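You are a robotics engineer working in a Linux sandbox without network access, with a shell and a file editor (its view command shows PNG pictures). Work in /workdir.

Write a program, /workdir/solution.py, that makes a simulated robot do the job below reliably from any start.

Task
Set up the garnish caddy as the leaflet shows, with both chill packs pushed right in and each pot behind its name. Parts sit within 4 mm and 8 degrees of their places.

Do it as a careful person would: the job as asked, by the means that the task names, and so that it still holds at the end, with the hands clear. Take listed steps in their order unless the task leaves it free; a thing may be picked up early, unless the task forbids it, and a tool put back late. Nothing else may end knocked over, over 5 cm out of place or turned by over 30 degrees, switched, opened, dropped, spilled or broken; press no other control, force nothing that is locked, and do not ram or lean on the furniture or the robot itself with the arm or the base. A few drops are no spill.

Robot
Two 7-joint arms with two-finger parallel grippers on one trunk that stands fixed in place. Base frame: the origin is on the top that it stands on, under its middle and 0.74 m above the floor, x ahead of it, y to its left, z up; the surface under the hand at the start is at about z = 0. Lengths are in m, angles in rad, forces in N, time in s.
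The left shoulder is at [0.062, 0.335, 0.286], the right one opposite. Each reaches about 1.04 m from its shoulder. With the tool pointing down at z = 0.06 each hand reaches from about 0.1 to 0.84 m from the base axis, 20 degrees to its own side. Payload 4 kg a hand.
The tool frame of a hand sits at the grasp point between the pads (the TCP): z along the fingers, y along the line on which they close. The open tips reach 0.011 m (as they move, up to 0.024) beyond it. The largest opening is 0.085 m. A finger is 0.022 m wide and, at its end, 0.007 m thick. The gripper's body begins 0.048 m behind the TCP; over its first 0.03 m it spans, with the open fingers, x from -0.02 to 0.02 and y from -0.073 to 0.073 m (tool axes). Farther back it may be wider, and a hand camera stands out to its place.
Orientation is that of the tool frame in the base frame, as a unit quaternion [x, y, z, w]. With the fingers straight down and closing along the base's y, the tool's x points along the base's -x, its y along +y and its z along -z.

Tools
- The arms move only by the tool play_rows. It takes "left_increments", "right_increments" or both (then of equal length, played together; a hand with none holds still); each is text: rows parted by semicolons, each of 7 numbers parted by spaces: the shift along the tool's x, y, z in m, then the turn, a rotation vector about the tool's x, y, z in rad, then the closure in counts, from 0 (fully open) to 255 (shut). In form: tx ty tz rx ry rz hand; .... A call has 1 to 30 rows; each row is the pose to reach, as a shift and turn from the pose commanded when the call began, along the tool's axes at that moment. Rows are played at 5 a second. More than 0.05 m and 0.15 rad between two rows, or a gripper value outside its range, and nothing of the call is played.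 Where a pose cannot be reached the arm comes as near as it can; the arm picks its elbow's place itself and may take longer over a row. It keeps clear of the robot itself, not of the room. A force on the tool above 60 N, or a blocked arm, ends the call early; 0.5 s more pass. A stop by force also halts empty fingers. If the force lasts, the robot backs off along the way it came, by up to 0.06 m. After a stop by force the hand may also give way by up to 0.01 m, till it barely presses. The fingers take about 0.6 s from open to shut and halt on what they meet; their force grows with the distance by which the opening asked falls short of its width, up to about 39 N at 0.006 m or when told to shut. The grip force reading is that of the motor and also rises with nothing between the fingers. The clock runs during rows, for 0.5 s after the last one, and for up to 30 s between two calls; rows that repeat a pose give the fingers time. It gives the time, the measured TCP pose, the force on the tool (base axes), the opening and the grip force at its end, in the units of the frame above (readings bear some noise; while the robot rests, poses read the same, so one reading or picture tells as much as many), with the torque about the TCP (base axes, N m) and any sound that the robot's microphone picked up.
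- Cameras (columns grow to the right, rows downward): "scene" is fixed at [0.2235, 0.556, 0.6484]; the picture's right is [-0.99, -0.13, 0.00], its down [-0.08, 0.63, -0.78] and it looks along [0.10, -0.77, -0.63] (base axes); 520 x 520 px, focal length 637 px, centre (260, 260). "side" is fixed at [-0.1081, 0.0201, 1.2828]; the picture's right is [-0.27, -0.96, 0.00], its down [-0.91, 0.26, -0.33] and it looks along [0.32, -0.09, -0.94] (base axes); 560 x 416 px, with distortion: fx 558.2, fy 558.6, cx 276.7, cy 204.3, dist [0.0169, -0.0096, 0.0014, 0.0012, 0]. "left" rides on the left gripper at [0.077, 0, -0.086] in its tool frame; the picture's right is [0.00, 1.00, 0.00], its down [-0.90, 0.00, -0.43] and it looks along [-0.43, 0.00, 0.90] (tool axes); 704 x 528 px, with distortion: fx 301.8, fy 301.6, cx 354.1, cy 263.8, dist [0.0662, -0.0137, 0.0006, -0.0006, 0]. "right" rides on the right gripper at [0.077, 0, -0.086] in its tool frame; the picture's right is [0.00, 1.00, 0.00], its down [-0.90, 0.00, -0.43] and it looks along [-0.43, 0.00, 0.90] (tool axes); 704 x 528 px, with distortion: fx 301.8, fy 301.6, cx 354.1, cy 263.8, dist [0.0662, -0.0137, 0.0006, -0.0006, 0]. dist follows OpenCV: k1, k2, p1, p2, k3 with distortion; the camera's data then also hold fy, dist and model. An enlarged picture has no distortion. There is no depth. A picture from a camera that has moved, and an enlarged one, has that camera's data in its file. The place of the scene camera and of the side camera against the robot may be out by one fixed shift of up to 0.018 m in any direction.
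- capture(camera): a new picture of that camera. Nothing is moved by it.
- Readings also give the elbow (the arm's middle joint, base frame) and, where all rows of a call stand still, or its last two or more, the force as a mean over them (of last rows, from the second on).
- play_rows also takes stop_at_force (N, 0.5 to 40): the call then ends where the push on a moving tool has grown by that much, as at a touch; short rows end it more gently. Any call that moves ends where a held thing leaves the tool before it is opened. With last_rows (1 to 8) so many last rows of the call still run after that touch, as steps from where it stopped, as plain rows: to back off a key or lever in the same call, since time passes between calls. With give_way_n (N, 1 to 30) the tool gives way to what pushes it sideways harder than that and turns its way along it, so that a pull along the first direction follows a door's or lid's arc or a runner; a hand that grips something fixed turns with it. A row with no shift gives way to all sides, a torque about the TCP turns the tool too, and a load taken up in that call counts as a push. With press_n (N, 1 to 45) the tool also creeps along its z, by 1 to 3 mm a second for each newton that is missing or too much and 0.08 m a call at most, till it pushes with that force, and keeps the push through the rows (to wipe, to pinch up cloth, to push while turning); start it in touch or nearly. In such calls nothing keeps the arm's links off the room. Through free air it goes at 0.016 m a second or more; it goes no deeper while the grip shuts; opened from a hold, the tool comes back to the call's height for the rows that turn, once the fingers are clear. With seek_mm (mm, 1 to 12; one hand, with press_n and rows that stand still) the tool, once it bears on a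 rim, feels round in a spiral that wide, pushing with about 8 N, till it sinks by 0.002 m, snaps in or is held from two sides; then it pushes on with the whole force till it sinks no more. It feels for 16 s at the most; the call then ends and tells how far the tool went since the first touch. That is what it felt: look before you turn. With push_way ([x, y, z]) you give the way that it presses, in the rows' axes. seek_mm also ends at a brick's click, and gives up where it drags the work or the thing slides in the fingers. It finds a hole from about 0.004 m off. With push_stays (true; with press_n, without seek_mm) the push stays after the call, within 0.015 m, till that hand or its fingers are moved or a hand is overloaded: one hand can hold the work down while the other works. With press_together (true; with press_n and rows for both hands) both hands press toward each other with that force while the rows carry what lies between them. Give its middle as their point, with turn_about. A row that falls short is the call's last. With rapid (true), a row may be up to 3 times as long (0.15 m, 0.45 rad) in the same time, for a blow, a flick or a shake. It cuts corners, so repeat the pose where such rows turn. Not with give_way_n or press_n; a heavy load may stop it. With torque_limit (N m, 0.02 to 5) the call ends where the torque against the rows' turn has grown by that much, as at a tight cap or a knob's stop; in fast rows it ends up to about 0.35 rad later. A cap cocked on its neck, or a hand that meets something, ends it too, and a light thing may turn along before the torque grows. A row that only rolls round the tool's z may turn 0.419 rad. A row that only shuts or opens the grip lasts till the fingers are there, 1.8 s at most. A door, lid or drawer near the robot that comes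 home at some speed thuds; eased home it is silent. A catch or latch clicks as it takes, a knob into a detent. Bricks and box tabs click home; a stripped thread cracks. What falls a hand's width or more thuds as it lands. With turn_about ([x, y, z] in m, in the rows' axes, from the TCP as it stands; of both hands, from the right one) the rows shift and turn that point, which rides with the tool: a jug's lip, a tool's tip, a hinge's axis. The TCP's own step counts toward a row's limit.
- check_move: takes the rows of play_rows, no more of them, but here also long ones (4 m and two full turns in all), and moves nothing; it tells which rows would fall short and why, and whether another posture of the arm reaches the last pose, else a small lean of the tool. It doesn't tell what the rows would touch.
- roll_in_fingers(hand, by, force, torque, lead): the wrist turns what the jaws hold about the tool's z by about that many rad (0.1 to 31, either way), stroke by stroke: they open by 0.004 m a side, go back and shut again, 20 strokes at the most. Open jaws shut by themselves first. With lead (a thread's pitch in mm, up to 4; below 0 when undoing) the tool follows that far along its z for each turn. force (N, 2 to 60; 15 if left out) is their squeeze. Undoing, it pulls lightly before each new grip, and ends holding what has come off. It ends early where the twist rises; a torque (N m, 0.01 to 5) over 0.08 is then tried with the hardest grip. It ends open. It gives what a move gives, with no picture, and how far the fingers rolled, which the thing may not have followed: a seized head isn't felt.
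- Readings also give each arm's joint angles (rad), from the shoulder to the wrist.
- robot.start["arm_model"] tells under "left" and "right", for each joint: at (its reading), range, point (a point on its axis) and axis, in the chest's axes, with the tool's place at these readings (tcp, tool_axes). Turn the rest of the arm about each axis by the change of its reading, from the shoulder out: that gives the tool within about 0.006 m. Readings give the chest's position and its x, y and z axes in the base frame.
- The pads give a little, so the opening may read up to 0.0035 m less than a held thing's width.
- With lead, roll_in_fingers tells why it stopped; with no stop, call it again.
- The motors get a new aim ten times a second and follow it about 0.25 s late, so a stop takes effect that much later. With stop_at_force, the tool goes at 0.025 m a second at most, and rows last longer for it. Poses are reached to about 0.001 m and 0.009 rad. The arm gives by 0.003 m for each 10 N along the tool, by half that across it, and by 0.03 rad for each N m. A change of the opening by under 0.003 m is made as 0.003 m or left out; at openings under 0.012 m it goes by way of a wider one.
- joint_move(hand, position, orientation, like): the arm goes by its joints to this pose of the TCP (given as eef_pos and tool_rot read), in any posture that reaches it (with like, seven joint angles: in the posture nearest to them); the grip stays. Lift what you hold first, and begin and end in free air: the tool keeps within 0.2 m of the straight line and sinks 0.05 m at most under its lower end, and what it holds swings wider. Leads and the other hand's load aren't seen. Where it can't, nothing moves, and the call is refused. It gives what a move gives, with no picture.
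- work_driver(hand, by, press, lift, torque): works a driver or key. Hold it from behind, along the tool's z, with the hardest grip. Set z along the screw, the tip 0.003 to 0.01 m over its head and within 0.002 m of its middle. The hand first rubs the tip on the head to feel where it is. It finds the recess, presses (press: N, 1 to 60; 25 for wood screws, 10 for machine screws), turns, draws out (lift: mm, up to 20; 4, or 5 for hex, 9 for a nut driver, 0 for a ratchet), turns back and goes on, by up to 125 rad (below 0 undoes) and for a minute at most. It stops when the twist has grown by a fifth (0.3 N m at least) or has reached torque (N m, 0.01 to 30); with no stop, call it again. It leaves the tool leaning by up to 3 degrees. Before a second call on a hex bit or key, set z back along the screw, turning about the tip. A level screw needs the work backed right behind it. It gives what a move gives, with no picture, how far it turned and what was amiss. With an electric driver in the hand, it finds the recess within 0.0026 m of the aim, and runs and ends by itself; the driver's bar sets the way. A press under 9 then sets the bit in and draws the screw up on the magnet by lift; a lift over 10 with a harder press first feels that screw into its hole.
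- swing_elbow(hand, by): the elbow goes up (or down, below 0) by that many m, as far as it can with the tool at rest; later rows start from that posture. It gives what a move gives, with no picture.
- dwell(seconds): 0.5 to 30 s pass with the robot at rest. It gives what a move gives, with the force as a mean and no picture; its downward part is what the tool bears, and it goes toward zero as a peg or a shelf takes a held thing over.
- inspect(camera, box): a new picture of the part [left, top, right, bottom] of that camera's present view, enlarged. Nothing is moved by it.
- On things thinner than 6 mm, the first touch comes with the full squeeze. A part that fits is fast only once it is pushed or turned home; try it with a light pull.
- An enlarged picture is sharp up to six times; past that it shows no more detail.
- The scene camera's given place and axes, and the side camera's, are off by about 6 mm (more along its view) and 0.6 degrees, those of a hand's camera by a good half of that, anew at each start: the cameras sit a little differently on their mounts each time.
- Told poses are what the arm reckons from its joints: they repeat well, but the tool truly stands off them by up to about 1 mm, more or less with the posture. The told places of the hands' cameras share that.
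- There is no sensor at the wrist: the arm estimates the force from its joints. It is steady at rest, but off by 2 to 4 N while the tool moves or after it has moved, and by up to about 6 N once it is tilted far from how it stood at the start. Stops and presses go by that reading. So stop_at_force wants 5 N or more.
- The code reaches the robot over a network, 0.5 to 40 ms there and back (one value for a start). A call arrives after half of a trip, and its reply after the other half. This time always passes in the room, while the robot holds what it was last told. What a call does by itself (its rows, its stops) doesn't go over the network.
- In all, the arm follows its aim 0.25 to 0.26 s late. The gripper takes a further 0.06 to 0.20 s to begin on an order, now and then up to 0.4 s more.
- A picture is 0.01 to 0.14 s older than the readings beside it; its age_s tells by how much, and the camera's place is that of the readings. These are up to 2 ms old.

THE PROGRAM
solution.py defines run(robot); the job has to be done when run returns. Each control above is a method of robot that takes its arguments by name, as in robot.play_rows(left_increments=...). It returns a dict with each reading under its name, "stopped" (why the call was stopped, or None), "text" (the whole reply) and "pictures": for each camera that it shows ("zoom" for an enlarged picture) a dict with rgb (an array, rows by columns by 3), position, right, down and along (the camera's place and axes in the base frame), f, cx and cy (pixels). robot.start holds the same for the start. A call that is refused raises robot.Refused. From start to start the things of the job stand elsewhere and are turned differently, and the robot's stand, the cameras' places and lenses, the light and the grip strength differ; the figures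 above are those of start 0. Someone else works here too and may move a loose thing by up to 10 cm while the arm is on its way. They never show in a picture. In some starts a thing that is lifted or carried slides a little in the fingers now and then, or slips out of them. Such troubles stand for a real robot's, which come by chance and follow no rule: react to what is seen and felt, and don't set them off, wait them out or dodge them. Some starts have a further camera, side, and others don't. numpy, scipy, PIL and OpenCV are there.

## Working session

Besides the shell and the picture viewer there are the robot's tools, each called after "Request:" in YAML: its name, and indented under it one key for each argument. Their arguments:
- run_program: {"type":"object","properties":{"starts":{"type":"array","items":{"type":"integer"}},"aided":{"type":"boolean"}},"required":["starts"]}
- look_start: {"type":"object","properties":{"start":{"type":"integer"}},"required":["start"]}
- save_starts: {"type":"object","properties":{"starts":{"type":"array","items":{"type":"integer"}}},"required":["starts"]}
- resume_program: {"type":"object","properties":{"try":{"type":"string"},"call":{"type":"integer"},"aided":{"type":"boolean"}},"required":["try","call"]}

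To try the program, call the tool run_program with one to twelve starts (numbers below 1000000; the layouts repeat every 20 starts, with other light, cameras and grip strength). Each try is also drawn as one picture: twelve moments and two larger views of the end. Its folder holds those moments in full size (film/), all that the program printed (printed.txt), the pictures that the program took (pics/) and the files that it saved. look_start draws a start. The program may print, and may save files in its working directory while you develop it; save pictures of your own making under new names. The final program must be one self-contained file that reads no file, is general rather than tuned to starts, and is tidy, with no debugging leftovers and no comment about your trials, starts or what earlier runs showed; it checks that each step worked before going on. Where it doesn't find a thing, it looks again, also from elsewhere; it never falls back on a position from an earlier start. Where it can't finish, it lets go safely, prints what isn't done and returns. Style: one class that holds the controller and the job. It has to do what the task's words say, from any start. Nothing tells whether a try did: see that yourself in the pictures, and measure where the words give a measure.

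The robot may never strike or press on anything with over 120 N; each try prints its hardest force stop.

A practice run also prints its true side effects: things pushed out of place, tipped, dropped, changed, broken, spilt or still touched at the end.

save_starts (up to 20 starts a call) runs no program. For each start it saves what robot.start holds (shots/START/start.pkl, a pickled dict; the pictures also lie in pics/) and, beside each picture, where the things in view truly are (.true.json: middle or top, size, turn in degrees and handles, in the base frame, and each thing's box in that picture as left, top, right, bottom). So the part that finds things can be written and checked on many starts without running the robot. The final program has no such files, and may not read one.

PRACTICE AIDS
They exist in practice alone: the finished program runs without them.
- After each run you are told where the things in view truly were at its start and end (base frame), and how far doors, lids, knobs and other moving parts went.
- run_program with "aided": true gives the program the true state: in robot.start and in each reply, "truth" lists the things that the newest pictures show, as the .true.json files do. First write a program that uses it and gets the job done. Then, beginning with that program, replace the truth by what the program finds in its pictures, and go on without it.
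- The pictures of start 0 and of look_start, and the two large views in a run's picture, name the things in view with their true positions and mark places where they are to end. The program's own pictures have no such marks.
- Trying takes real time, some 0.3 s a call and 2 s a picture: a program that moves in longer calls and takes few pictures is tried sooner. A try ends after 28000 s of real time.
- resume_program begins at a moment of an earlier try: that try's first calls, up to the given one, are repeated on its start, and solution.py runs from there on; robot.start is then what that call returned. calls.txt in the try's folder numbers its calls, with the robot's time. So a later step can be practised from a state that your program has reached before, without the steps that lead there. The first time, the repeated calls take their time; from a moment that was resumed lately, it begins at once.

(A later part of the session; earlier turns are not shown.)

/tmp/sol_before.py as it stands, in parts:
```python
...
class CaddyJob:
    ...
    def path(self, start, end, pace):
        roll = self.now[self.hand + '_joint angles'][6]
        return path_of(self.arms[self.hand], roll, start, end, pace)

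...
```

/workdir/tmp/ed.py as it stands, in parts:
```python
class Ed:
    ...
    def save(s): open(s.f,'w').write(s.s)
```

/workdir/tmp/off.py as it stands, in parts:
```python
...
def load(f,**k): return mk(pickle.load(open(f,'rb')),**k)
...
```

```bash
cd /workdir && sed -n 1260,1887p solution.py | head -c 29000
```

```text
        raise RuntimeError('the caddy is not to be seen')

    def calibrate(self):
        """Find how this hand's camera really sits, from views of the caddy all round."""
        self.set_opening(85.3)
        if self.caddy.lost:
            self.find_board()
        shape, sightings = self.caddy.shape, []
        stands = [(0, -20, 270, 90), (-50, 0, 150, 90), (0, 0, 180, 180), (50, 0, 150, 270),
                  (0, 0, 180, 0)]
        pose, shifts = self.caddy.pose, grid(*[np.arange(-20, 21, 2)] * 2, [0])
        for x, y, z, yaw in stands:
            if not self.viewpoint(self.caddy.pose, x, y, z, [yaw]):
                continue
            view = self.picture(apply(pose, shape.edges[:, 0]))
            blockers = self.blockers(self.caddy)
            for _, rough in scan([view], shape, [pose], shifts, blockers, 2):
                found = fit([view], shape, rough, blockers, FREE, 5)
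                if found.support > 0.65:
                    pose = found.pose
                    sightings.append((view.camera, pose))
        if len(sightings) >= 4:
            mount, pose, misfits = solve_mount(sightings)
            if misfits.max() < 2:
                eye = self.cameras[self.hand]
                eye.place, eye.calibrated = eye.place @ mount, True
                self.relocate(self.caddy, pose)
                return
        self.caddy.lost = True
        raise RuntimeError('the views of the caddy do not agree')

    def read_names(self):
        """Give each pot the cell behind its name, told by the colour beside the name."""
        dots = [-2, 0, 2]
        spots = grid(np.array(CELLS) - 18.7, [-33.6], [38])[:, None] + grid(dots, [0], dots)
        for y, z in [(-60, 150), (-85, 150), (-45, 180)]:
            if not self.viewpoint(self.caddy.pose, 0, y, z, [90]):
                continue
            self.look()
            points = apply(self.caddy.pose, spots)
            view = self.picture(points.reshape(-1, 3))
            seen = unit(np.median(colours(view, points), axis=1))
            orders = list(itertools.permutations(range(4)))
            errors = [norm(seen[list(order)] - SWATCHES, axis=1).max() for order in orders]
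            if min(errors) < 0.2:
                for seat in self.seats:
                    if seat.kind in POTS:
                        cell = orders[np.argmin(errors)][POTS.index(seat.kind)]
                        seat.place = frame(CELLS[cell], 0, 28)
                self.names_read = True
                return
        raise RuntimeError('the names cannot be read')

    # ------------------------------------------------------------ planning

    def obstacles(self, but):
        return [thing for thing in self.things if thing is not but and not thing.lost]

    def solids(self, but):
        return [(thing.pose, thing.shape.boxes) for thing in self.obstacles(but)]

    def floor(self):
        return self.board, SHAPES['board'].boxes

    def reach(self, hand, *tools):
        """Joint angles that bring a hand to a pose, and from which it gets to the further poses,
        all clear of the other, parked arm; or None."""
        arm, other = self.arms[hand], self.parked[OTHER_HAND[hand]]
        found = postures(arm, *tools)
        clear = found and all(cdist(links(arm, joints), other).min() > 115 for joints in found)
        return found[0] if clear else None

    def can_carry(self, hand, start, end):
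        """Whether rows take a hand from over one tool pose to over another."""
        start, end = shifted(start, UP * 80), shifted(end, UP * 80)
        joints = self.reach(hand, start)
        return joints is not None and all(
            self.reach(hand, pose) is not None
            for pose in path_of(self.arms[hand], joints[6], start, end, 20)[::-3])

    def room(self, tool, thing, opening):
        """The least gap between a hand and everything but the thing that it handles. It may just
        touch the board or the table."""
        points = apply(tool, hand_skin(opening))
        gaps = [gap_to(points, self.board @ LEAFLET[0], LEAFLET[1]).min() - 10,
                gap_to(points, *POST).min(), points[:, 1].min() - WALL - 20,
                5 + 10 * least_gap(points, [self.floor()]).min()]
        for other in self.obstacles(thing):
            close = norm(points - apply(other.pose, other.shape.middle), axis=1)
            if (close := close < other.shape.radius + 15).any():
                gaps.append(gap_to(points[close], other.pose, other.shape.boxes).min())
                if apply(tool, WRIST_CORNERS)[:, 2].min() < other.pose[2, 3] + 80:
                    surface = apply(other.pose, other.shape.skin)
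                    gaps.append(gap_to(surface, tool, WRIST_BOXES).min())
        return min(gaps)

    @staticmethod
    def over(tool):
        return shifted(tool, UP * max(TRAVEL_HEIGHT - tool[2, 3], 80))

    def holds(self, hand, thing, pose, spare):
        """The ways in which a hand can hold a thing at a pose, with their costs."""
        arm, shape, ways = self.arms[hand], thing.shape, []
        for turn in shape.turns:
            tool = pose @ turn @ shape.grip
            joints = self.reach(hand, tool, self.over(tool))
            if joints is not None and (room := self.room(tool, thing, shape.width + spare)) > 1:
                cost = (15 * max(0, 8 - room) + 100 * max(0, abs(joints[6]) - 2.4)
                        + 150 * max(0, 0.45 - joints[1]) + max(0, arm.side * tool[1, 3] - 200))
                ways.append(Record(tool=tool, turn=turn, roll=joints[6], cost=cost))
        return ways

    def plan(self, thing, goal, liked=None):
        """The best hand and holds to take a thing from where it is to a goal, or None.
        liked is the side on which the camera should be at the goal."""
        plans = []
        for hand in HANDS:
            picks = self.holds(hand, thing, thing.pose, 12)
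            places = self.holds(hand, thing, goal, 8) if picks else []
            roll = self.now[hand + '_joint angles'][6]
            for pick, place in itertools.product(picks, places):
                cost = (pick.cost + place.cost + 70 * (hand != self.hand)
                        + 12 * abs(pick.roll - roll) + 14 * abs(place.roll - pick.roll)
                        - (0 if liked is None else 50 * place.tool[:3, 0] @ liked))
                plans.append(Record(hand=hand, pick=pick.tool, place=place.tool, cost=cost,
                                    turn=place.turn @ inv(pick.turn)))
        return next((plan for plan in sorted(plans, key=lambda plan: plan.cost)
                     if self.can_carry(plan.hand, plan.pick, plan.place)), None)

    def free_spots(self, thing, rest):
        """Poses on the bare board, out of the way, at which a thing rests so; with their costs."""
        solids = self.solids(thing) + [(self.board @ LEAFLET[0], LEAFLET[1])]
        solids += [(self.caddy.pose @ frame(seat.place[0, 3]), LANE)
                   for seat in self.free_seats('chill pack')]
        solids += [(pack.pose @ pack.shape.grip, finger_boxes(36)) for pack in self.obstacles(thing)
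                   if pack.kind == 'chill pack' and not pack.holder]
        cells = grid(np.arange(-285, 286, 5), np.arange(-155, 156, 5), [5, 33, 55, 70])
        gaps = np.min([gap_to(apply(self.board, cells), *solid) for solid in solids], axis=0)
        gaps = gaps.reshape(115, 63, -1).min(-1)
        gaps[[0, -1]] = gaps[:, [0, -1]] = 0
        places = grid(np.arange(-260, 261, 20), np.arange(-130, 131, 20), [0])
        spots = []
        for yaw in range(0, 360, 30):
            points = places[:, None] + apply(frame(yaw=yaw) @ rest, thing.shape.skin[::5])
            index = np.clip(np.round(points[..., :2] / 5).astype(int) + [57, 31], 0, [114, 62])
            for place, gap in zip(places, gaps[index[..., 0], index[..., 1]].min(1)):
                if gap > 8:
                    pose = self.board @ shifted(frame(yaw=yaw) @ rest, place)
                    cost = 0.5 * norm(pose[:2, 3] - thing.pose[:2, 3]) + 8 * max(0, 50 - gap)
                    spots.append(Record(pose=pose, cost=cost))
        return spots

    @staticmethod
    def landing(hold, pose):
        """The tool's pose that puts a thing at a pose on the board, or as low as the hand gets."""
        tool = pose @ inv(hold.grip)
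        lowest = apply(tool, hand_corners(hold.width))[:, 2].min()
        return shifted(tool, UP * max(0, BOARD_TOP - lowest))

    def landing_cost(self, hold, rest):
        """How awkward it is to set a thing down as it is held, to rest so; None if it can't be.
        A thing that is to lie may be let go a little over the board."""
        pose = shifted(rest, UP * BOARD_TOP)
        tool = self.landing(hold, pose)
        lean, drop = tilt_of(tool @ DOWN), (tool @ hold.grip)[2, 3] - pose[2, 3]
        most_drop = 9 if abs(rest[2, 2]) < 0.5 else 0.1
        if lean < MOST_LEAN and abs(tool[2, 1]) < 0.3 and drop <= most_drop:
            return 0.5 * lean + 200 * abs(tool[2, 1]) + 8 * drop
        return None

    def landings(self, hand, thing, hold, spots):
        """Unlike spots at which a hand can set a thing down as it is held, best first."""
        spots, given = sorted(spots, key=lambda spot: spot.cost)[:600], []
        spots.sort(key=lambda spot: spot.cost
                   + 0.6 * abs(spin_of(spot.pose @ inv(hold.grip), hold.tool)))
        for spot in spots[:250]:
            tool = self.landing(hold, spot.pose)
            if any(is_near(spot.pose, pose, 50, 20) for pose in given):
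                continue
            by_rows = is_steep(hold.tool) and is_steep(tool)
            if (self.room(tool, thing, hold.width + SPARE) > 4
                    and self.reach(hand, tool, self.high(tool)) is not None
                    and (not by_rows or self.can_carry(hand, hold.tool, tool))):
                given.append(spot.pose)
                yield spot.pose

    def way_out(self, thing, pose, may_lie=True):
        """A hand, a pinch and a free spot by which a thing at a pose comes to stand where it is
        easily taken, or else to lie where it can be stood up next; or None."""
        holds = list(pinching_tools(thing.shape, pose, self.floor()))
        for hold, tried in itertools.product(holds, self.pinches_tried):
            hold.cost += 60 * is_near(hold.tool, tried, 40, 10)
        for rests in [thing.shape.stands, thing.shape.lies][:1 + may_lie]:
            spots, options, spent, dead_ends = {}, [], set(), []
            for hold, (index, rest) in itertools.product(holds, enumerate(rests)):
                if (cost := self.landing_cost(hold, rest)) is not None:
                    cost += hold.cost + 0.7 * tilt_of(hold.tool @ DOWN)
                    options += [(cost + 40 * (hand != self.hand), hand, hold, index)
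                                for hand in HANDS]
            for _, hand, hold, index in sorted(options, key=lambda option: option[0]):
                if (hand, hold.family, index) in spent:
                    continue
                ready = hold.tool @ frame(z=-50)
                if hold.room is None:
                    hold.room = min(self.room(tool, thing, hold.width + SPARE)
                                    for tool in (shifted(hold.tool, 1.5 * UP), ready))
                if hold.room < 1:
                    continue
                spent.add((hand, hold.family, index))
                stops = hold.tool, ready, self.high(ready), self.high(hold.tool)
                if self.reach(hand, *stops) is None:
                    continue
                if index not in spots:
                    spots[index] = self.free_spots(thing, rests[index])
                for goal in itertools.islice(self.landings(hand, thing, hold, spots[index]), 8):
                    if any(is_near(goal, pose, 30, 20) for pose in dead_ends):
                        continue
                    if self.leads_on(thing, goal):
                        return Record(**vars(hold), hand=hand, ready=ready, goal=goal)
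                    dead_ends.append(goal)
        return None

    def leads_on(self, thing, pose):
        """Whether the work can go on with a thing at a pose."""
        pose = min((pose @ stand for stand in thing.shape.stands), key=tilt_of)
        if tilt_of(pose) > 1:
            return self.way_out(thing, pose, may_lie=False) is not None
        goal = self.first_stop(self.free_seats(thing.kind)[0])
        return any(self.reach(hand, place) is not None and self.can_carry(hand, pick.tool, place)
                   for hand in HANDS for pick in self.holds(hand, thing, pose, 12)
                   for place in (goal @ turn @ thing.shape.grip for turn in thing.shape.turns))

    def free_seats(self, kind):
        return [seat for seat in self.seats if seat.kind == kind and not seat.thing]

    def first_stop(self, seat):
        """The pose to which a seat's thing is carried: a chill pack's is before its bay."""
        if seat.kind == 'chill pack':
            return self.caddy.pose @ frame(seat.place[0, 3], PACK_STAGED)
        return self.caddy.pose @ seat.place

    def carrying_height(self, end):
        """The tool's height at which the hand and its load clear what is on the way to a pose."""
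        thing, start = self.held.thing, self.tool()
        points = np.vstack([apply(self.held.grip, thing.shape.skin[::2]),
                            hand_skin(self.held.width)[::6]])
        poses = [start] + self.path(start, end, 15)
        swept = np.vstack([apply(shifted(pose, -UP * pose[2, 3]), points) for pose in poses])
        height = BOARD_TOP + CLEARANCE - swept[:, 2].min()
        for other in self.obstacles(thing):
            top = apply(other.pose, other.shape.skin)[:, 2].max()
            level = swept * [1, 1, 0] + UP * (top - 2)
            local = np.abs(apply(inv(other.pose), level) - other.shape.middle) - other.shape.half
            if (close := norm(np.maximum(local, 0), axis=1) < 15).any():
                height = max(height, top + CLEARANCE - swept[close, 2].min())
        return height

    # ------------------------------------------------------------ handling

    def pick(self, thing, goal, liked=None):
        """Take a thing so that it can be brought to goal(), looking again on the way down."""
        shape, look, view = thing.shape, thing.shape.in_hand or thing.shape, None
        for _ in range(8):
            plan = self.plan(thing, goal(), liked)
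            if plan is None:
                if not self.make_room(thing, goal()):
                    raise RuntimeError(f'there is no room to take the {thing.kind}')
                view = None
                continue
            shift, turn = difference(self.over(plan.pick), self.tool())
            if view and plan.hand == self.hand and norm(shift) < 6 and norm(turn) < 8:
                break
            self.take_hand(plan.hand)
            self.rise(TRAVEL_HEIGHT - 10)
            self.set_opening(shape.width + 12)
            self.travel(self.over(plan.pick))
            view = self.look(thing)
            if not any(other is thing for other in view.seen):
                thing.lost = True
                raise RuntimeError(f'the {thing.kind} is not where it was')
        else:
            raise RuntimeError(f'the {thing.kind} does not stay in one place')
        before, top = thing.pose, apply(thing.pose, shape.skin)[:, 2].max()
        self.glide(shifted(plan.pick, UP * (max(top, 62) + 36 - plan.pick[2, 3])), 25)
        if self.feel(plan.pick, 5) and self.tool()[2, 3] > plan.pick[2, 3] + 2:
            raise RuntimeError(f'the fingers met something over the {thing.kind}')
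        self.settle(plan.pick)
        found = self.refit(thing, [self.picture()], 3, look)
        if found.support < 0.45 or norm(found.pose[:2, 3] - thing.pose[:2, 3]) > 4:
            raise RuntimeError(f'the {thing.kind} is not between the fingers')
        self.shut_on(thing, shape.width)
        tool = self.tool()
        held_at = apply(found.pose, (inv(thing.pose) @ plan.pick)[:3, 3])
        thing.pose = shifted(found.pose, tool[:3, 1] * (tool[:3, 1] @ (tool[:3, 3] - held_at)))
        if shape.play < 1:
            thing.pose = turned(thing.pose, UP * difference(tool, plan.pick)[1][2]
                                - UP * difference(thing.pose, before)[1][2])
        thing.pose[2, 3] = thing.level
        views, spread = self.close_views(thing), np.array([5, 0.5, 0.4, 0.03, 0.03, shape.play])
        found = fit(views, look, thing.pose, self.blockers(thing), spread, 2, tool[:3, :3])
        thing.pose, thing.holder = found.pose, None
        self.held = Record(thing=thing, grip=inv(tool) @ thing.pose, turn=plan.turn,
                           width=shape.width, look=look)

    def shut_on(self, thing, width):
        self.work_fingers(0)
        if abs(self.opening() - width) > min(3.0, 0.5 * width):
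            thing.askew = thing.holder is not self.caddy
            raise RuntimeError(f'the fingers did not close on the {thing.kind}')

    def move_out(self, thing, way):
        """Take a thing by any pinch and set it down at a free spot."""
        look = thing.shape.fallen or thing.shape
        self.pinches_tried.append(way.tool)
        self.take_hand(way.hand)
        self.rise(TRAVEL_HEIGHT - 10)
        self.set_opening(way.width + SPARE)
        self.travel(self.high(way.ready), way.ready, way.tool, self.high(way.tool))
        self.glide(shifted(way.ready, UP * 40), 25)
        self.feel(way.ready, 5)
        found = fit(self.close_views(thing), look, thing.pose, self.blockers(thing),
                    np.array([1, 2, 0.3, 0.3, 0.3, 0.3]), 4, way.tool[:3, :3])
        thing.askew = True
        if found.support < 0.45:
            raise RuntimeError(f'the {thing.kind} is not where it was')
        shift = way.tool[:3, :2] @ (inv(way.tool) @ found.pose - way.grip)[:2, 3] * [1, 1, 0]
        end = shifted(way.tool, shift)
        self.settle(shifted(way.ready, shift))
        if self.feel(shifted(end, UP * way.scrapes), 4):
            if norm(difference(end, self.tool())[0]) > 4:
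                raise RuntimeError(f'the fingers met something by the {thing.kind}')
        elif way.scrapes:
            self.feel(shifted(end, -6 * UP), 1)
        self.shut_on(thing, way.width)
        thing.holder = None
        self.held = Record(thing=thing, grip=inv(self.tool()) @ shifted(thing.pose, shift),
                           turn=frame(), width=way.width, look=look)
        self.put_down(way.goal)

    def make_room(self, thing, goal=None):
        """Move out a thing that cannot be taken as it lies, or what keeps the hand from it; tells
        whether there was a way."""
        points = apply(thing.pose, thing.shape.skin)
        gaps = {id(other): gap_to(points, other.pose, other.shape.boxes).min()
                for other in self.obstacles(thing) if other.shape.pinches and not other.holder}
        others = sorted((other for other in self.things if id(other) in gaps),
                        key=lambda other: gaps[id(other)])
        culprits = []
        for other in [] if goal is None else others:
            other.lost = True
            culprits += [other] * bool(self.plan(thing, goal))
            other.lost = False
        for other in culprits + [thing] + [other for other in others if gaps[id(other)] < 35]:
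            if way := self.way_out(other, other.pose):
                was_upright = not other.askew
                self.move_out(other, way)
                found = self.refit(other, [self.picture()])
                if was_upright and tilt_of(way.goal) < 1 and found.support > 0.7:
                    self.note_rest(other, found.pose)
                else:
                    self.hunt(other)
                return True
        return False

    def set_right(self):
        """Find what may have fallen, and stand it up. What is hemmed in waits for its turn, by
        when its neighbours may be in the caddy."""
        for thing in self.things:
            if thing.askew:
                self.hunt(thing)
        for thing in self.things:
            for _ in range(5):
                if not (thing.askew and self.make_room(thing)):
                    break

    def close_views(self, thing):
        return [self.picture(), self.picture(apply(thing.pose, thing.shape.skin))]

    def check_grip(self):
        """See whether the held thing has shifted or swung between the pads; gives the views."""
        thing = self.held.thing
        views = self.close_views(thing)
        found = slid_pose(views, self.held.look, thing.pose, self.blockers(thing))
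        if found.support < 0.5:
            raise RuntimeError(f'the {thing.kind} is not seen well in the fingers')
        thing.pose, self.held.grip = found.pose, inv(self.tool()) @ found.pose
        return views

    def check_caddy(self, views):
        found = self.refit(self.caddy, views, 2)
        if found.support > 0.7:
            self.relocate(self.caddy, found.pose)
        elif found.share > 0.22 and not self.update(self.caddy, views[0]):
            raise RuntimeError('the caddy is not where it was')

    def tool_for(self, pose):
        """The tool's pose that puts the held thing at a pose."""
        return pose @ self.held.turn @ inv(self.held.grip)

    def carry_over(self, end):
        """Lift the load clear and bring it over the tool pose end."""
        if not (is_steep(end) and is_steep(self.tool())):
            self.rise(SWING_HEIGHT)
            self.travel(self.high(end), end)
        height = max(self.carrying_height(end), end[2, 3] + 10)
        tool = self.tool()
        if height > tool[2, 3]:
            self.glide(shifted(tool, UP * (height - tool[2, 3])), 12)
        self.glide(shifted(end, UP * (height - end[2, 3])), 25, rest=2)

    def is_feasible(self, tool):
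        return (self.reach(self.hand, tool) is not None
                and self.room(tool, self.held.thing, self.held.width + 6) > 0.5)

    def release(self, pose, holder=None):
        held, self.held = self.held, None
        held.thing.pose, held.thing.level, held.thing.holder = pose, pose[2, 3], holder
        self.work_fingers(held.width + SPARE)
        self.rise(self.over(self.tool())[2, 3])

    def put_down(self, pose):
        """Set the held thing on the board."""
        thing = self.held.thing
        pose = pose @ self.held.turn
        self.held.turn = frame()
        self.carry_over(self.landing(self.held, pose))
        with contextlib.suppress(RuntimeError):
            self.check_grip()
        end = self.landing(self.held, pose)
        if not self.is_feasible(end):
            raise RuntimeError(f'the {thing.kind} cannot be set down as it is held')
        self.glide(shifted(end, UP * max(10, self.tool()[2, 3] - end[2, 3])), 10)
        if not self.feel(shifted(end, UP * 4), 5):
            self.feel(shifted(end, -UP), 1.5)
        thing.askew |= self.tool()[2, 3] > end[2, 3] + 6 or tilt_of(pose) > 1
        self.release(pose)

    def put_away(self):
        """Set the held thing down at a free spot, upright if that can be done."""
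        held = self.held
        if held.thing.holder is self.caddy:
            out = PACK_STAGED - (inv(self.caddy.pose) @ held.thing.pose)[1, 3]
            self.glide(shifted(self.tool(), out * self.caddy.pose[:3, 1]), 3)
            held.thing.holder = None
        held.tool, held.turn = self.tool(), frame()
        for rest in held.thing.shape.stands + held.thing.shape.lies:
            if self.landing_cost(held, rest) is not None:
                spots = self.free_spots(held.thing, rest)
                for pose in self.landings(self.hand, held.thing, held, spots):
                    return self.put_down(pose)
        raise RuntimeError(f'there is no spot for the {held.thing.kind}')

    def let_go(self):
        """Lower the held thing till it touches whatever is under it."""
        thing, tool = self.held.thing, self.tool()
        self.held, thing.lost, thing.askew = None, True, True
        self.feel(shifted(tool, UP * (15 - tool[2, 3])), 3)

    # ------------------------------------------------------------ the steps

    def sits_in(self, thing, seat, views):
        """Whether the views show a thing the right way up in a seat; if so, notes that."""
        shape, goal, blockers = thing.shape, self.caddy.pose @ seat.place, self.blockers(thing)
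        found = fit(views, shape, goal, blockers, np.array([3, 3, 2, 2, 2, 3]), 4)
        if found.support < 0.5 or not is_near(found.pose, goal, 3.2, 5):
            return False
        if thing.askew and shape.mouth and openness(views, shape, found.pose, blockers) < OPEN:
            return False
        thing.pose, thing.level, thing.holder = found.pose, goal[2, 3], self.caddy
        seat.thing, thing.lost, thing.askew = thing, False, False
        return True

    def confirm(self, thing, seat):
        """See that a thing sits right: from over it, or else from all round."""
        views = [self.look(), self.picture(apply(thing.pose, thing.shape.skin))]
        if not (self.sits_in(thing, seat, views)
                or self.sits_in(thing, seat, self.views_round(thing.pose[:3, 3]))):
            thing.askew = thing.kind != 'chill pack'
            raise RuntimeError(f'the {thing.kind} is not seen in its place')

    def lower_into(self, thing, seat):
        """Take a thing, line it up over its seat as it is held, and set it in."""
        def goal():
            return self.caddy.pose @ seat.place

        liked = {'pick cup': -1, 'divider': 0, 'hood': 0}.get(thing.kind, 1)
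        self.pick(thing, goal, liked * self.caddy.pose[:3, 0])
        self.carry_over(self.tool_for(goal()))
        height = self.tool()[2, 3] - self.tool_for(goal())[2, 3]
        for _ in range(2):
            for _ in range(4):
                self.check_caddy(self.check_grip())
                end = self.tool_for(goal())
                if not self.is_feasible(end):
                    raise RuntimeError(f'the {thing.kind} cannot be put in as it is held')
                shift, turn = difference(shifted(end, UP * height), self.tool())
                if norm(shift[:2]) < 2.5 and norm(turn) < 1.5:
                    break
                self.carry_over(shifted(end, UP * (height - 10)))
            if self.feel_into(seat, end):
                self.release(goal() @ self.held.turn, self.caddy)
                return self.confirm(thing, seat)
            self.glide(shifted(self.tool(), UP * (end[2, 3] + height - self.tool()[2, 3])), 6, 2)
        raise RuntimeError(f'the {thing.kind} does not go in')

    def feel_into(self, seat, end):
        """Lower the load into its seat, trying a little to each side where it meets a rim."""
        height = seat.depth + 2
        if self.feel(shifted(end, UP * height), 4):
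            return False
        for x, y in NUDGES:
            nudged = shifted(end, self.caddy.pose[:3, :2] @ (x, y))
            self.settle(shifted(nudged, UP * height))
            self.feel(shifted(nudged, -UP * 1.5))
            height = self.tool()[2, 3] - end[2, 3]
            if height < (3 if seat.kind == 'hood' else 9):
                return True
            height += 2
            self.glide(shifted(self.tool(), UP * 2))
        return False

    def clear_lane(self, seat, but):
        """Move out what stands before a bay."""
        for _ in range(6):
            lane = self.caddy.pose @ frame(seat.place[0, 3])
            things = [thing for thing in self.obstacles(None) if thing.shape.pinches
                      and not thing.holder and not any(thing is other for other in but)
                      and gap_to(apply(thing.pose, thing.shape.skin), lane, LANE).min() < 3]
            if not things:
                return
            if not self.make_room(things[0]):
                break
        raise RuntimeError('the way into the bay does not get clear')

    def slide_in(self, pack, seat):
        """Set a chill pack before its bay, take it anew and push it right in."""
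        def goal(y=PACK_HOME, z=BAY_FLOOR):
            return self.caddy.pose @ frame(seat.place[0, 3], y, z)

        def offset():
            return inv(goal(0, 0)) @ pack.pose

        self.clear_lane(seat, but=[pack])
        if (abs(offset()[0, 3]) > 5 or abs(yaw_of(offset())) > 5
                or not PACK_STAGED - 8 < offset()[1, 3] < 0):
            self.pick(pack, lambda: self.first_stop(seat))
            self.put_down(self.first_stop(seat))
        self.pick(pack, goal)
        pack.holder, pack.level = self.caddy, goal()[2, 3]
        start = offset()[1, 3]
        inside = start > PACK_AT_MOUTH + 2
        height = BAY_FLOOR + 0.7 if inside else offset()[2, 3] + BAY_FLOOR + 0.85
        self.glide(shifted(self.tool(), UP * (height - offset()[2, 3])), 3)
        for change in (0, 0.7, -0.6, 1.3):
            self.glide(self.tool_for(goal(start, height + change)), 3, rest=2)
            self.check_caddy(self.check_grip()
```

```bash
cd /workdir && sed -n 893,975p solution.py; echo ......; sed -n 1765,1887p solution.py
```

```text
PARKS = {'left': frame(400, 360, 330, 90) @ DOWN, 'right': frame(630, -345, 550, 180, 60) @ DOWN}
# Room that is left free: behind the board, round the camera post, and before a bay.
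LEAFLET = frame(0, 172, -BOARD_TOP, roll=-36), np.array([box(215, 4, 0, 330)], float)
POST = frame(), np.array([box(50, 45, 0, 700, x=20)], float)
LANE = np.array([box(53, 37, 0, 70, y=-70), box(32, 16, 0, 70, y=-118), box(48, 50, 45, 70, y=-84),
                 box(72, 54, 70, 99, y=-84)], float)
BLOCK_SLOTS = [frame(0, y, 5, 90) for y in (-35, 0, 35)]
BAY_FLOOR, PACK_HOME, PACK_AT_MOUTH, PACK_STAGED = 6.0, -14.0, -76.5, -83.5
TRAVEL_HEIGHT, SWING_HEIGHT, CLEARANCE = 165.0, 205.0, 18.0
TOUCH = 7.0  # newtons
MOST_TRIES = 10
NUDGES = [(0, y) for y in (0, 0.6, -0.6, 1.2, -1.2)] + [(x, 0) for x in (0.8, -0.8, 1.6, -1.6)]


class CaddyJob:
    """Finds the things with the hand cameras and works with one hand at a time.

    A check that fails raises RuntimeError; the step is then begun again from a new look at the
    board, every third time with the other hand's camera."""

    def __init__(self, robot):
        self.robot, self.now = robot, robot.start
        self.arms = {hand: arm_from(robot.start, hand) for hand in HANDS}
        self.parked = {hand: links(arm, *postures(arm, PARKS[hand]))
                       for hand, arm in self.arms.items()}
        self.closure = dict.fromkeys(HANDS, 0)
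        self.cameras = {}
        for self.hand in HANDS[::-1]:
            shot = robot.start['pictures'][self.hand]
            told = pose_from(shot['position'], np.c_[shot['right'], shot['down'], shot['along']])
            self.cameras[self.hand] = Record(place=inv(self.tool()) @ told, calibrated=False,
                                             size=np.array(shot['rgb'].shape[1::-1]), white=None,
                                             **lens_of(shot))
        self.held, self.pinches_tried, self.names_read = None, [], False
        kinds = ['caddy', 'block', *POTS, *['chill pack'] * 2, 'pick cup', 'hood', *['divider'] * 3]
        self.things = [Record(kind=kind, shape=SHAPES[kind], pose=None, level=BOARD_TOP, lost=True,
                              askew=False, holder=None) for kind in kinds]
        self.caddy, self.block = self.things[:2]
        self.board = FIRST_LOOK
        self.seats = (
            [self.seat('chill pack', frame(x, PACK_HOME, BAY_FLOOR), 0) for x in BAYS[::-1]]
            + [self.seat('divider', frame(x, 0, 28), 28) for x in SLOTS[::-1]]
            + [self.seat(kind, frame(z=28), 44) for kind in POTS]
            + [self.seat('pick cup', frame(RING, 0, 6), 18), self.seat('hood', frame(z=50.3), 22)])

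    @staticmethod
    def seat(kind, place, depth):
        """A place in the caddy's frame, with the depth of the close fit that leads to it."""
        return Record(kind=kind, place=place, depth=depth, thing=None, tries=0)

    # ------------------------------------------------------------ moving

    def tool(self):
        turn = Rotation.from_quat(self.now[self.hand + '_tool_rot'])
        return pose_from(self.now[self.hand + '_eef_pos'], turn.as_matrix())

    def opening(self):
        return self.now[self.hand + '_width'] * 1000

    def play(self, poses, **options):
        """Play tool poses as one call; tells whether a touch ended it."""
        back, rows = inv(self.tool()), []
        for pose in poses:
            shift, turn = difference(back @ pose, np.eye(4))
            numbers = ' '.join(f'{value:.5f}' for value in np.r_[shift / 1000, np.radians(turn)])
            rows.append(f'{numbers} {self.closure[self.hand]}')
        self.now = self.robot.play_rows(**{self.hand + '_increments': '; '.join(rows)}, **options)
        stopped = self.now['stopped'] or ''
        if self.held:
            thing = self.held.thing
            thing.pose = self.tool() @ self.held.grip
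            if 'left the tool' in stopped or self.opening() < 0.55 * self.held.width:
                self.held = None
                thing.lost = thing.askew = thing.holder is None
                raise RuntimeError(f'the {thing.kind} slipped out of the fingers')
        if stopped and 'as much as was asked' not in stopped:
            raise RuntimeError(stopped)
        if not stopped and norm(difference(poses[-1], self.tool())[0]) > 8:
            raise RuntimeError('the arm fell short')
        return bool(stopped)

    def path(self, start, end, pace):
        roll = self.now[self.hand + '_joint angles'][6]
......
    def feel_into(self, seat, end):
        """Lower the load into its seat, trying a little to each side where it meets a rim."""
        height = seat.depth + 2
        if self.feel(shifted(end, UP * height), 4):
            return False
        for x, y in NUDGES:
            nudged = shifted(end, self.caddy.pose[:3, :2] @ (x, y))
            self.settle(shifted(nudged, UP * height))
            self.feel(shifted(nudged, -UP * 1.5))
            height = self.tool()[2, 3] - end[2, 3]
            if height < (3 if seat.kind == 'hood' else 9):
                return True
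            height += 2
            self.glide(shifted(self.tool(), UP * 2))
        return False

    def clear_lane(self, seat, but):
        """Move out what stands before a bay."""
        for _ in range(6):
            lane = self.caddy.pose @ frame(seat.place[0, 3])
            things = [thing for thing in self.obstacles(None) if thing.shape.pinches
                      and not thing.holder and not any(thing is other for other in but)
                      and gap_to(apply(thing.pose, thing.shape.skin), lane, LANE).min() < 3]
            if not things:
                return
            if not self.make_room(things[0]):
                break
        raise RuntimeError('the way into the bay does not get clear')

    def slide_in(self, pack, seat):
        """Set a chill pack before its bay, take it anew and push it right in."""
        def goal(y=PACK_HOME, z=BAY_FLOOR):
            return self.caddy.pose @ frame(seat.place[0, 3], y, z)

        def offset():
            return inv(goal(0, 0)) @ pack.pose

        self.clear_lane(seat, but=[pack])
        if (abs(offset()[0, 3]) > 5 or abs(yaw_of(offset())) > 5
                or not PACK_STAGED - 8 < offset()[1, 3] < 0):
            self.pick(pack, lambda: self.first_stop(seat))
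            self.put_down(self.first_stop(seat))
        self.pick(pack, goal)
        pack.holder, pack.level = self.caddy, goal()[2, 3]
        start = offset()[1, 3]
        inside = start > PACK_AT_MOUTH + 2
        height = BAY_FLOOR + 0.7 if inside else offset()[2, 3] + BAY_FLOOR + 0.85
        self.glide(shifted(self.tool(), UP * (height - offset()[2, 3])), 3)
        for change in (0, 0.7, -0.6, 1.3):
            self.glide(self.tool_for(goal(start, height + change)), 3, rest=2)
            self.check_caddy(self.check_grip())
            self.settle(self.tool_for(goal(start, height + change)))
            for y in (PACK_AT_MOUTH + 12, PACK_HOME - 20, PACK_HOME + 0.5):
                if y > start and self.feel(self.tool_for(goal(y, height + change))):
                    break
            if offset()[1, 3] > PACK_HOME - 4:
                self.glide(self.tool_for(goal(PACK_HOME + 0.8, height + change)), 1.5, rest=1)
                self.release(goal(), self.caddy)
                return self.confirm(pack, seat)
            start = max(start, offset()[1, 3] - 6)
        raise RuntimeError('the chill pack does not go in')

    def fill(self, seat):
        """Put the handiest thing of its kind into a seat."""
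        if seat.kind in POTS and not self.names_read:
            self.read_names()
        loose = [thing for thing in self.things if thing.kind == seat.kind
                 and not any(other.thing is thing for other in self.seats)]
        if seat.kind == 'chill pack':
            self.clear_lane(seat, but=loose)
        if not (ready := [thing for thing in loose if not (thing.lost or thing.askew)]):
            for thing in loose:
                if thing.lost:
                    return self.hunt(thing)
            raise RuntimeError(f'the {seat.kind} cannot be stood up')
        goal = self.first_stop(seat)
        thing = min(ready, key=lambda thing: (
            thing.holder is self.block, thing.holder is None and self.plan(thing, goal) is None,
            norm(thing.pose[:2, 3] - goal[:2, 3])))
        (self.slide_in if seat.kind == 'chill pack' else self.lower_into)(thing, seat)

    def free_hand(self):
        """Set down what is held and raise the hand."""
        for attempt in range(5):
            with contextlib.suppress(RuntimeError, self.robot.Refused):
                if self.held:
                    (self.put_away if attempt < 3 else self.let_go)()
                self.work_fingers(max(self.opening() + 8, 20))
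                return self.rise()

    def park(self):
        with contextlib.suppress(RuntimeError, self.robot.Refused):
            self.travel(PARKS[self.hand])

    def run(self):
        """Fill the seats in the leaflet's order."""
        for self.hand in HANDS[::-1]:
            self.park()
        unsure, trouble = True, None
        while seat := next((seat for seat in self.seats if not seat.thing), None):
            if seat.tries == MOST_TRIES:
                break
            seat.tries += 1
            try:
                self.take_hand(self.hand if seat.tries % 3 else OTHER_HAND[self.hand])
                self.set_right()
                if unsure or any(thing.lost for thing in self.things):
                    self.survey()
                unsure = False
                if not seat.thing:
                    self.fill(seat)
            except Exception as error:
                unsure, trouble = True, error
                self.free_hand()
        self.park()
        if undone := [seat.kind for seat in self.seats if not seat.thing]:
            print(f'Not done: {", ".join(undone)} ({trouble}).')
        else:
            print('The garnish caddy is set up.')


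def run(robot):
    CaddyJob(robot).run()
```

```bash
cd /workdir && ls runs/029_start503; ls runs/029_start503/pics | tail -8; sed -n 1,12p runs/029_start503/calls.txt | cut -c1-220; cat runs/029_start503/printed.txt; awk '{print $3}' runs/029_start503/calls.txt | sort | uniq -c | sort -rn | head; cat tmp/ev.sh
```

```text
calls.txt
film
film.png
pics
printed.txt
solution.py
610_right.json
610_right.png
611_zoom.json
611_zoom.png
616_right.json
616_right.png
617_zoom.json
617_zoom.png
1 7.6 s joint_move
2 10.6 s joint_move
3 14.1 s joint_move
4 14.1 s capture
5 18.1 s play_rows
6 18.1 s inspect
7 19.9 s play_rows
8 19.9 s inspect
9 21.7 s play_rows
10 27.2 s joint_move
11 28.3 s play_rows
12 28.3 s inspect
The garnish caddy is set up.
    569 s
# events of a log: drops, errors, finds and moves
for d in "$@"; do echo "=== $d"; grep -E 'DROP|!!|note_rest|way_out|fallen_pose.*None|REFUSED|END|sits_in.*True' $d/log.txt | awk '/sits_in/{if(!p)next; p=0} /DROP|!!/{p=1} 1' | grep -v "slipped out" | sed -e 's/  */ /g' -e 's/RuntimeError//' -e "s/array(//g" -e "s/, / /g" -e "s/'//g" -e 's/ tool \[.*goal/ goal/' -e 's/\.[0-9]*\([] ]\)/\1/g' -e 's/sits_in \(.*\) True.*/IN \1/' -e 's/^\[\([0-9]*\) [0-9]*s\]/\1/' | awk '/fallen_pose.*None/{if(n++>1)next}1' | cut -c1-${W:-125} | head -${N:-40}; done
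```

```bash
cd /workdir && cat runs/029_start503/pics/610_right.json | head -c 900; echo; cat > tmp/rounds.py <<'EOF'
"""Find, in a finished try, the all-round looks (made after a slip or a failed check)."""
import sys, glob, json, os
import numpy as np
from PIL import Image, ImageDraw
out, dirs = sys.argv[1], sys.argv[2:]
tiles = []
for d in dirs:
    shots = []
    for f in sorted(glob.glob(d + '/pics/*.json'), key=lambda f: int(os.path.basename(f).split('_')[0])):
        name = os.path.basename(f)
        if 'left' in name or 'right' in name:
            j = json.load(open(f)); j = j.get('camera', j) if isinstance(j.get('camera'), dict) else j
            shots.append((f, np.array(j['position']) * 1000))
    z = np.array([p[2] for _, p in shots])
    k, rounds = 0, []
    while k < len(z) - 2:
        n = 0
        while k + n < len(z) and (abs(z[k + n] - 256) < 3.5 or (n == 0 and abs(z[k] - 291) < 3.5)):
            n += 1
        if n >= 3:
            rounds.append(k); k += n
        else:
            k += 1
    print(d, [os.path.basename(shots[k][0])[:-5] for k in rounds])
    for k in rounds:
        for kk in (k - 1, k):
            im = Image.open(shots[kk][0][:-5] + '.png').convert('RGB').resize((352, 264))
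            ImageDraw.Draw(im).text((4, 4), d[-3:] + ' ' + os.path.basename(shots[kk][0])[:-5], fill=(255, 255, 0))
            tiles.append(im)
if tiles:
    for s in range(0, len(tiles), 20):
        part = tiles[s:s + 20]
        sheet = Image.new('RGB', (352 * 4, 264 * ((len(part) + 3) // 4)))
        for i, im in enumerate(part):
            sheet.paste(im, (352 * (i % 4), 264 * (i // 4)))
        sheet.save(f'{out}_{s // 20}.png')
EOF
python3 tmp/rounds.py tmp/r28 runs/028_start*; N=8 W=90 bash tmp/ev.sh runs/028_start* | grep -v note_rest | grep -v way_out | head -60; python3 tmp/rounds.py tmp/r29 runs/029_start*
```

```text
{"position": [0.438, -0.0437, 0.2599], "right": [-0.0013, -1.0, -0.0006], "down": [-0.902, 0.0009, 0.4316], "along": [-0.4316, 0.0011, -0.902], "f": 301.8, "cx": 354.1, "cy": 263.8, "fy": 301.6, "dist": [0.0662, -0.0137, 0.0006, -0.0006, 0], "model": "radial", "age_s": 0.031}
runs/028_start210 ['273_right']
runs/028_start300 ['287_right', '387_left']
runs/028_start323 ['051_left']
runs/028_start350 []
runs/028_start370 []
runs/028_start379 []
runs/028_start382 []
runs/028_start402 []
runs/028_start404 ['153_right', '492_right']
runs/028_start407 ['050_left']
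runs/028_start416 []
runs/028_start438 []
=== runs/028_start210
279 IN cherry pot
311 !! pick (the fingers met something over the lemon pot) 
341 IN lemon pot
420 END real 1277 cpu 111
=== runs/028_start300
291 IN divider
382 IN olive pot
=== runs/028_start323
124 IN chill pack
434 END real 1270 cpu 104
=== runs/028_start350
383 END real 1054 cpu 77
=== runs/028_start370
373 END real 1022 cpu 79
=== runs/028_start379
373 END real 1078 cpu 80
=== runs/028_start382
404 END real 1186 cpu 81
=== runs/028_start402
395 END real 1154 cpu 78
=== runs/028_start404
150 !! pick (the fingers met something over the chill pack) 
204 IN chill pack
463 END real 1427 cpu 123
=== runs/028_start407
98 IN chill pack
396 END real 1187 cpu 105
=== runs/028_start416
374 END real 1048 cpu 70
=== runs/028_start438
401 END real 1085 cpu 82
runs/029_start500 []
runs/029_start501 ['426_right']
runs/029_start502 ['153_right', '171_right', '321_right', '470_right']
runs/029_start503 ['051_left', '281_right', '433_left', '496_right']
runs/029_start504 []
runs/029_start505 []
runs/029_start506 []
runs/029_start507 []
runs/029_start508 ['344_right', '438_right']
runs/029_start509 ['260_right', '465_right', '502_left', '551_left']
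runs/029_start510 []
runs/029_start511 []
```

```bash
cd /workdir && cat > tmp/lasts.py <<'EOF'
import sys, glob, os
from PIL import Image, ImageDraw
out, dirs = sys.argv[1], sys.argv[2:]
sheet = Image.new('RGB', (480 * 3, 360 * ((len(dirs) + 2) // 3)))
for i, d in enumerate(dirs):
    f = sorted([f for f in glob.glob(d + '/pics/*.png') if 'zoom' not in f], key=lambda f: int(os.path.basename(f).split('_')[0]))[-1]
    im = Image.open(f).convert('RGB').resize((480, 360))
    ImageDraw.Draw(im).text((4, 4), d[-3:] + ' ' + os.path.basename(f), fill=(255, 255, 0))
    sheet.paste(im, (480 * (i % 3), 360 * (i // 3)))
sheet.save(out)
EOF
python3 tmp/lasts.py tmp/last29.png runs/029_start*
```

```text
(no output)
```

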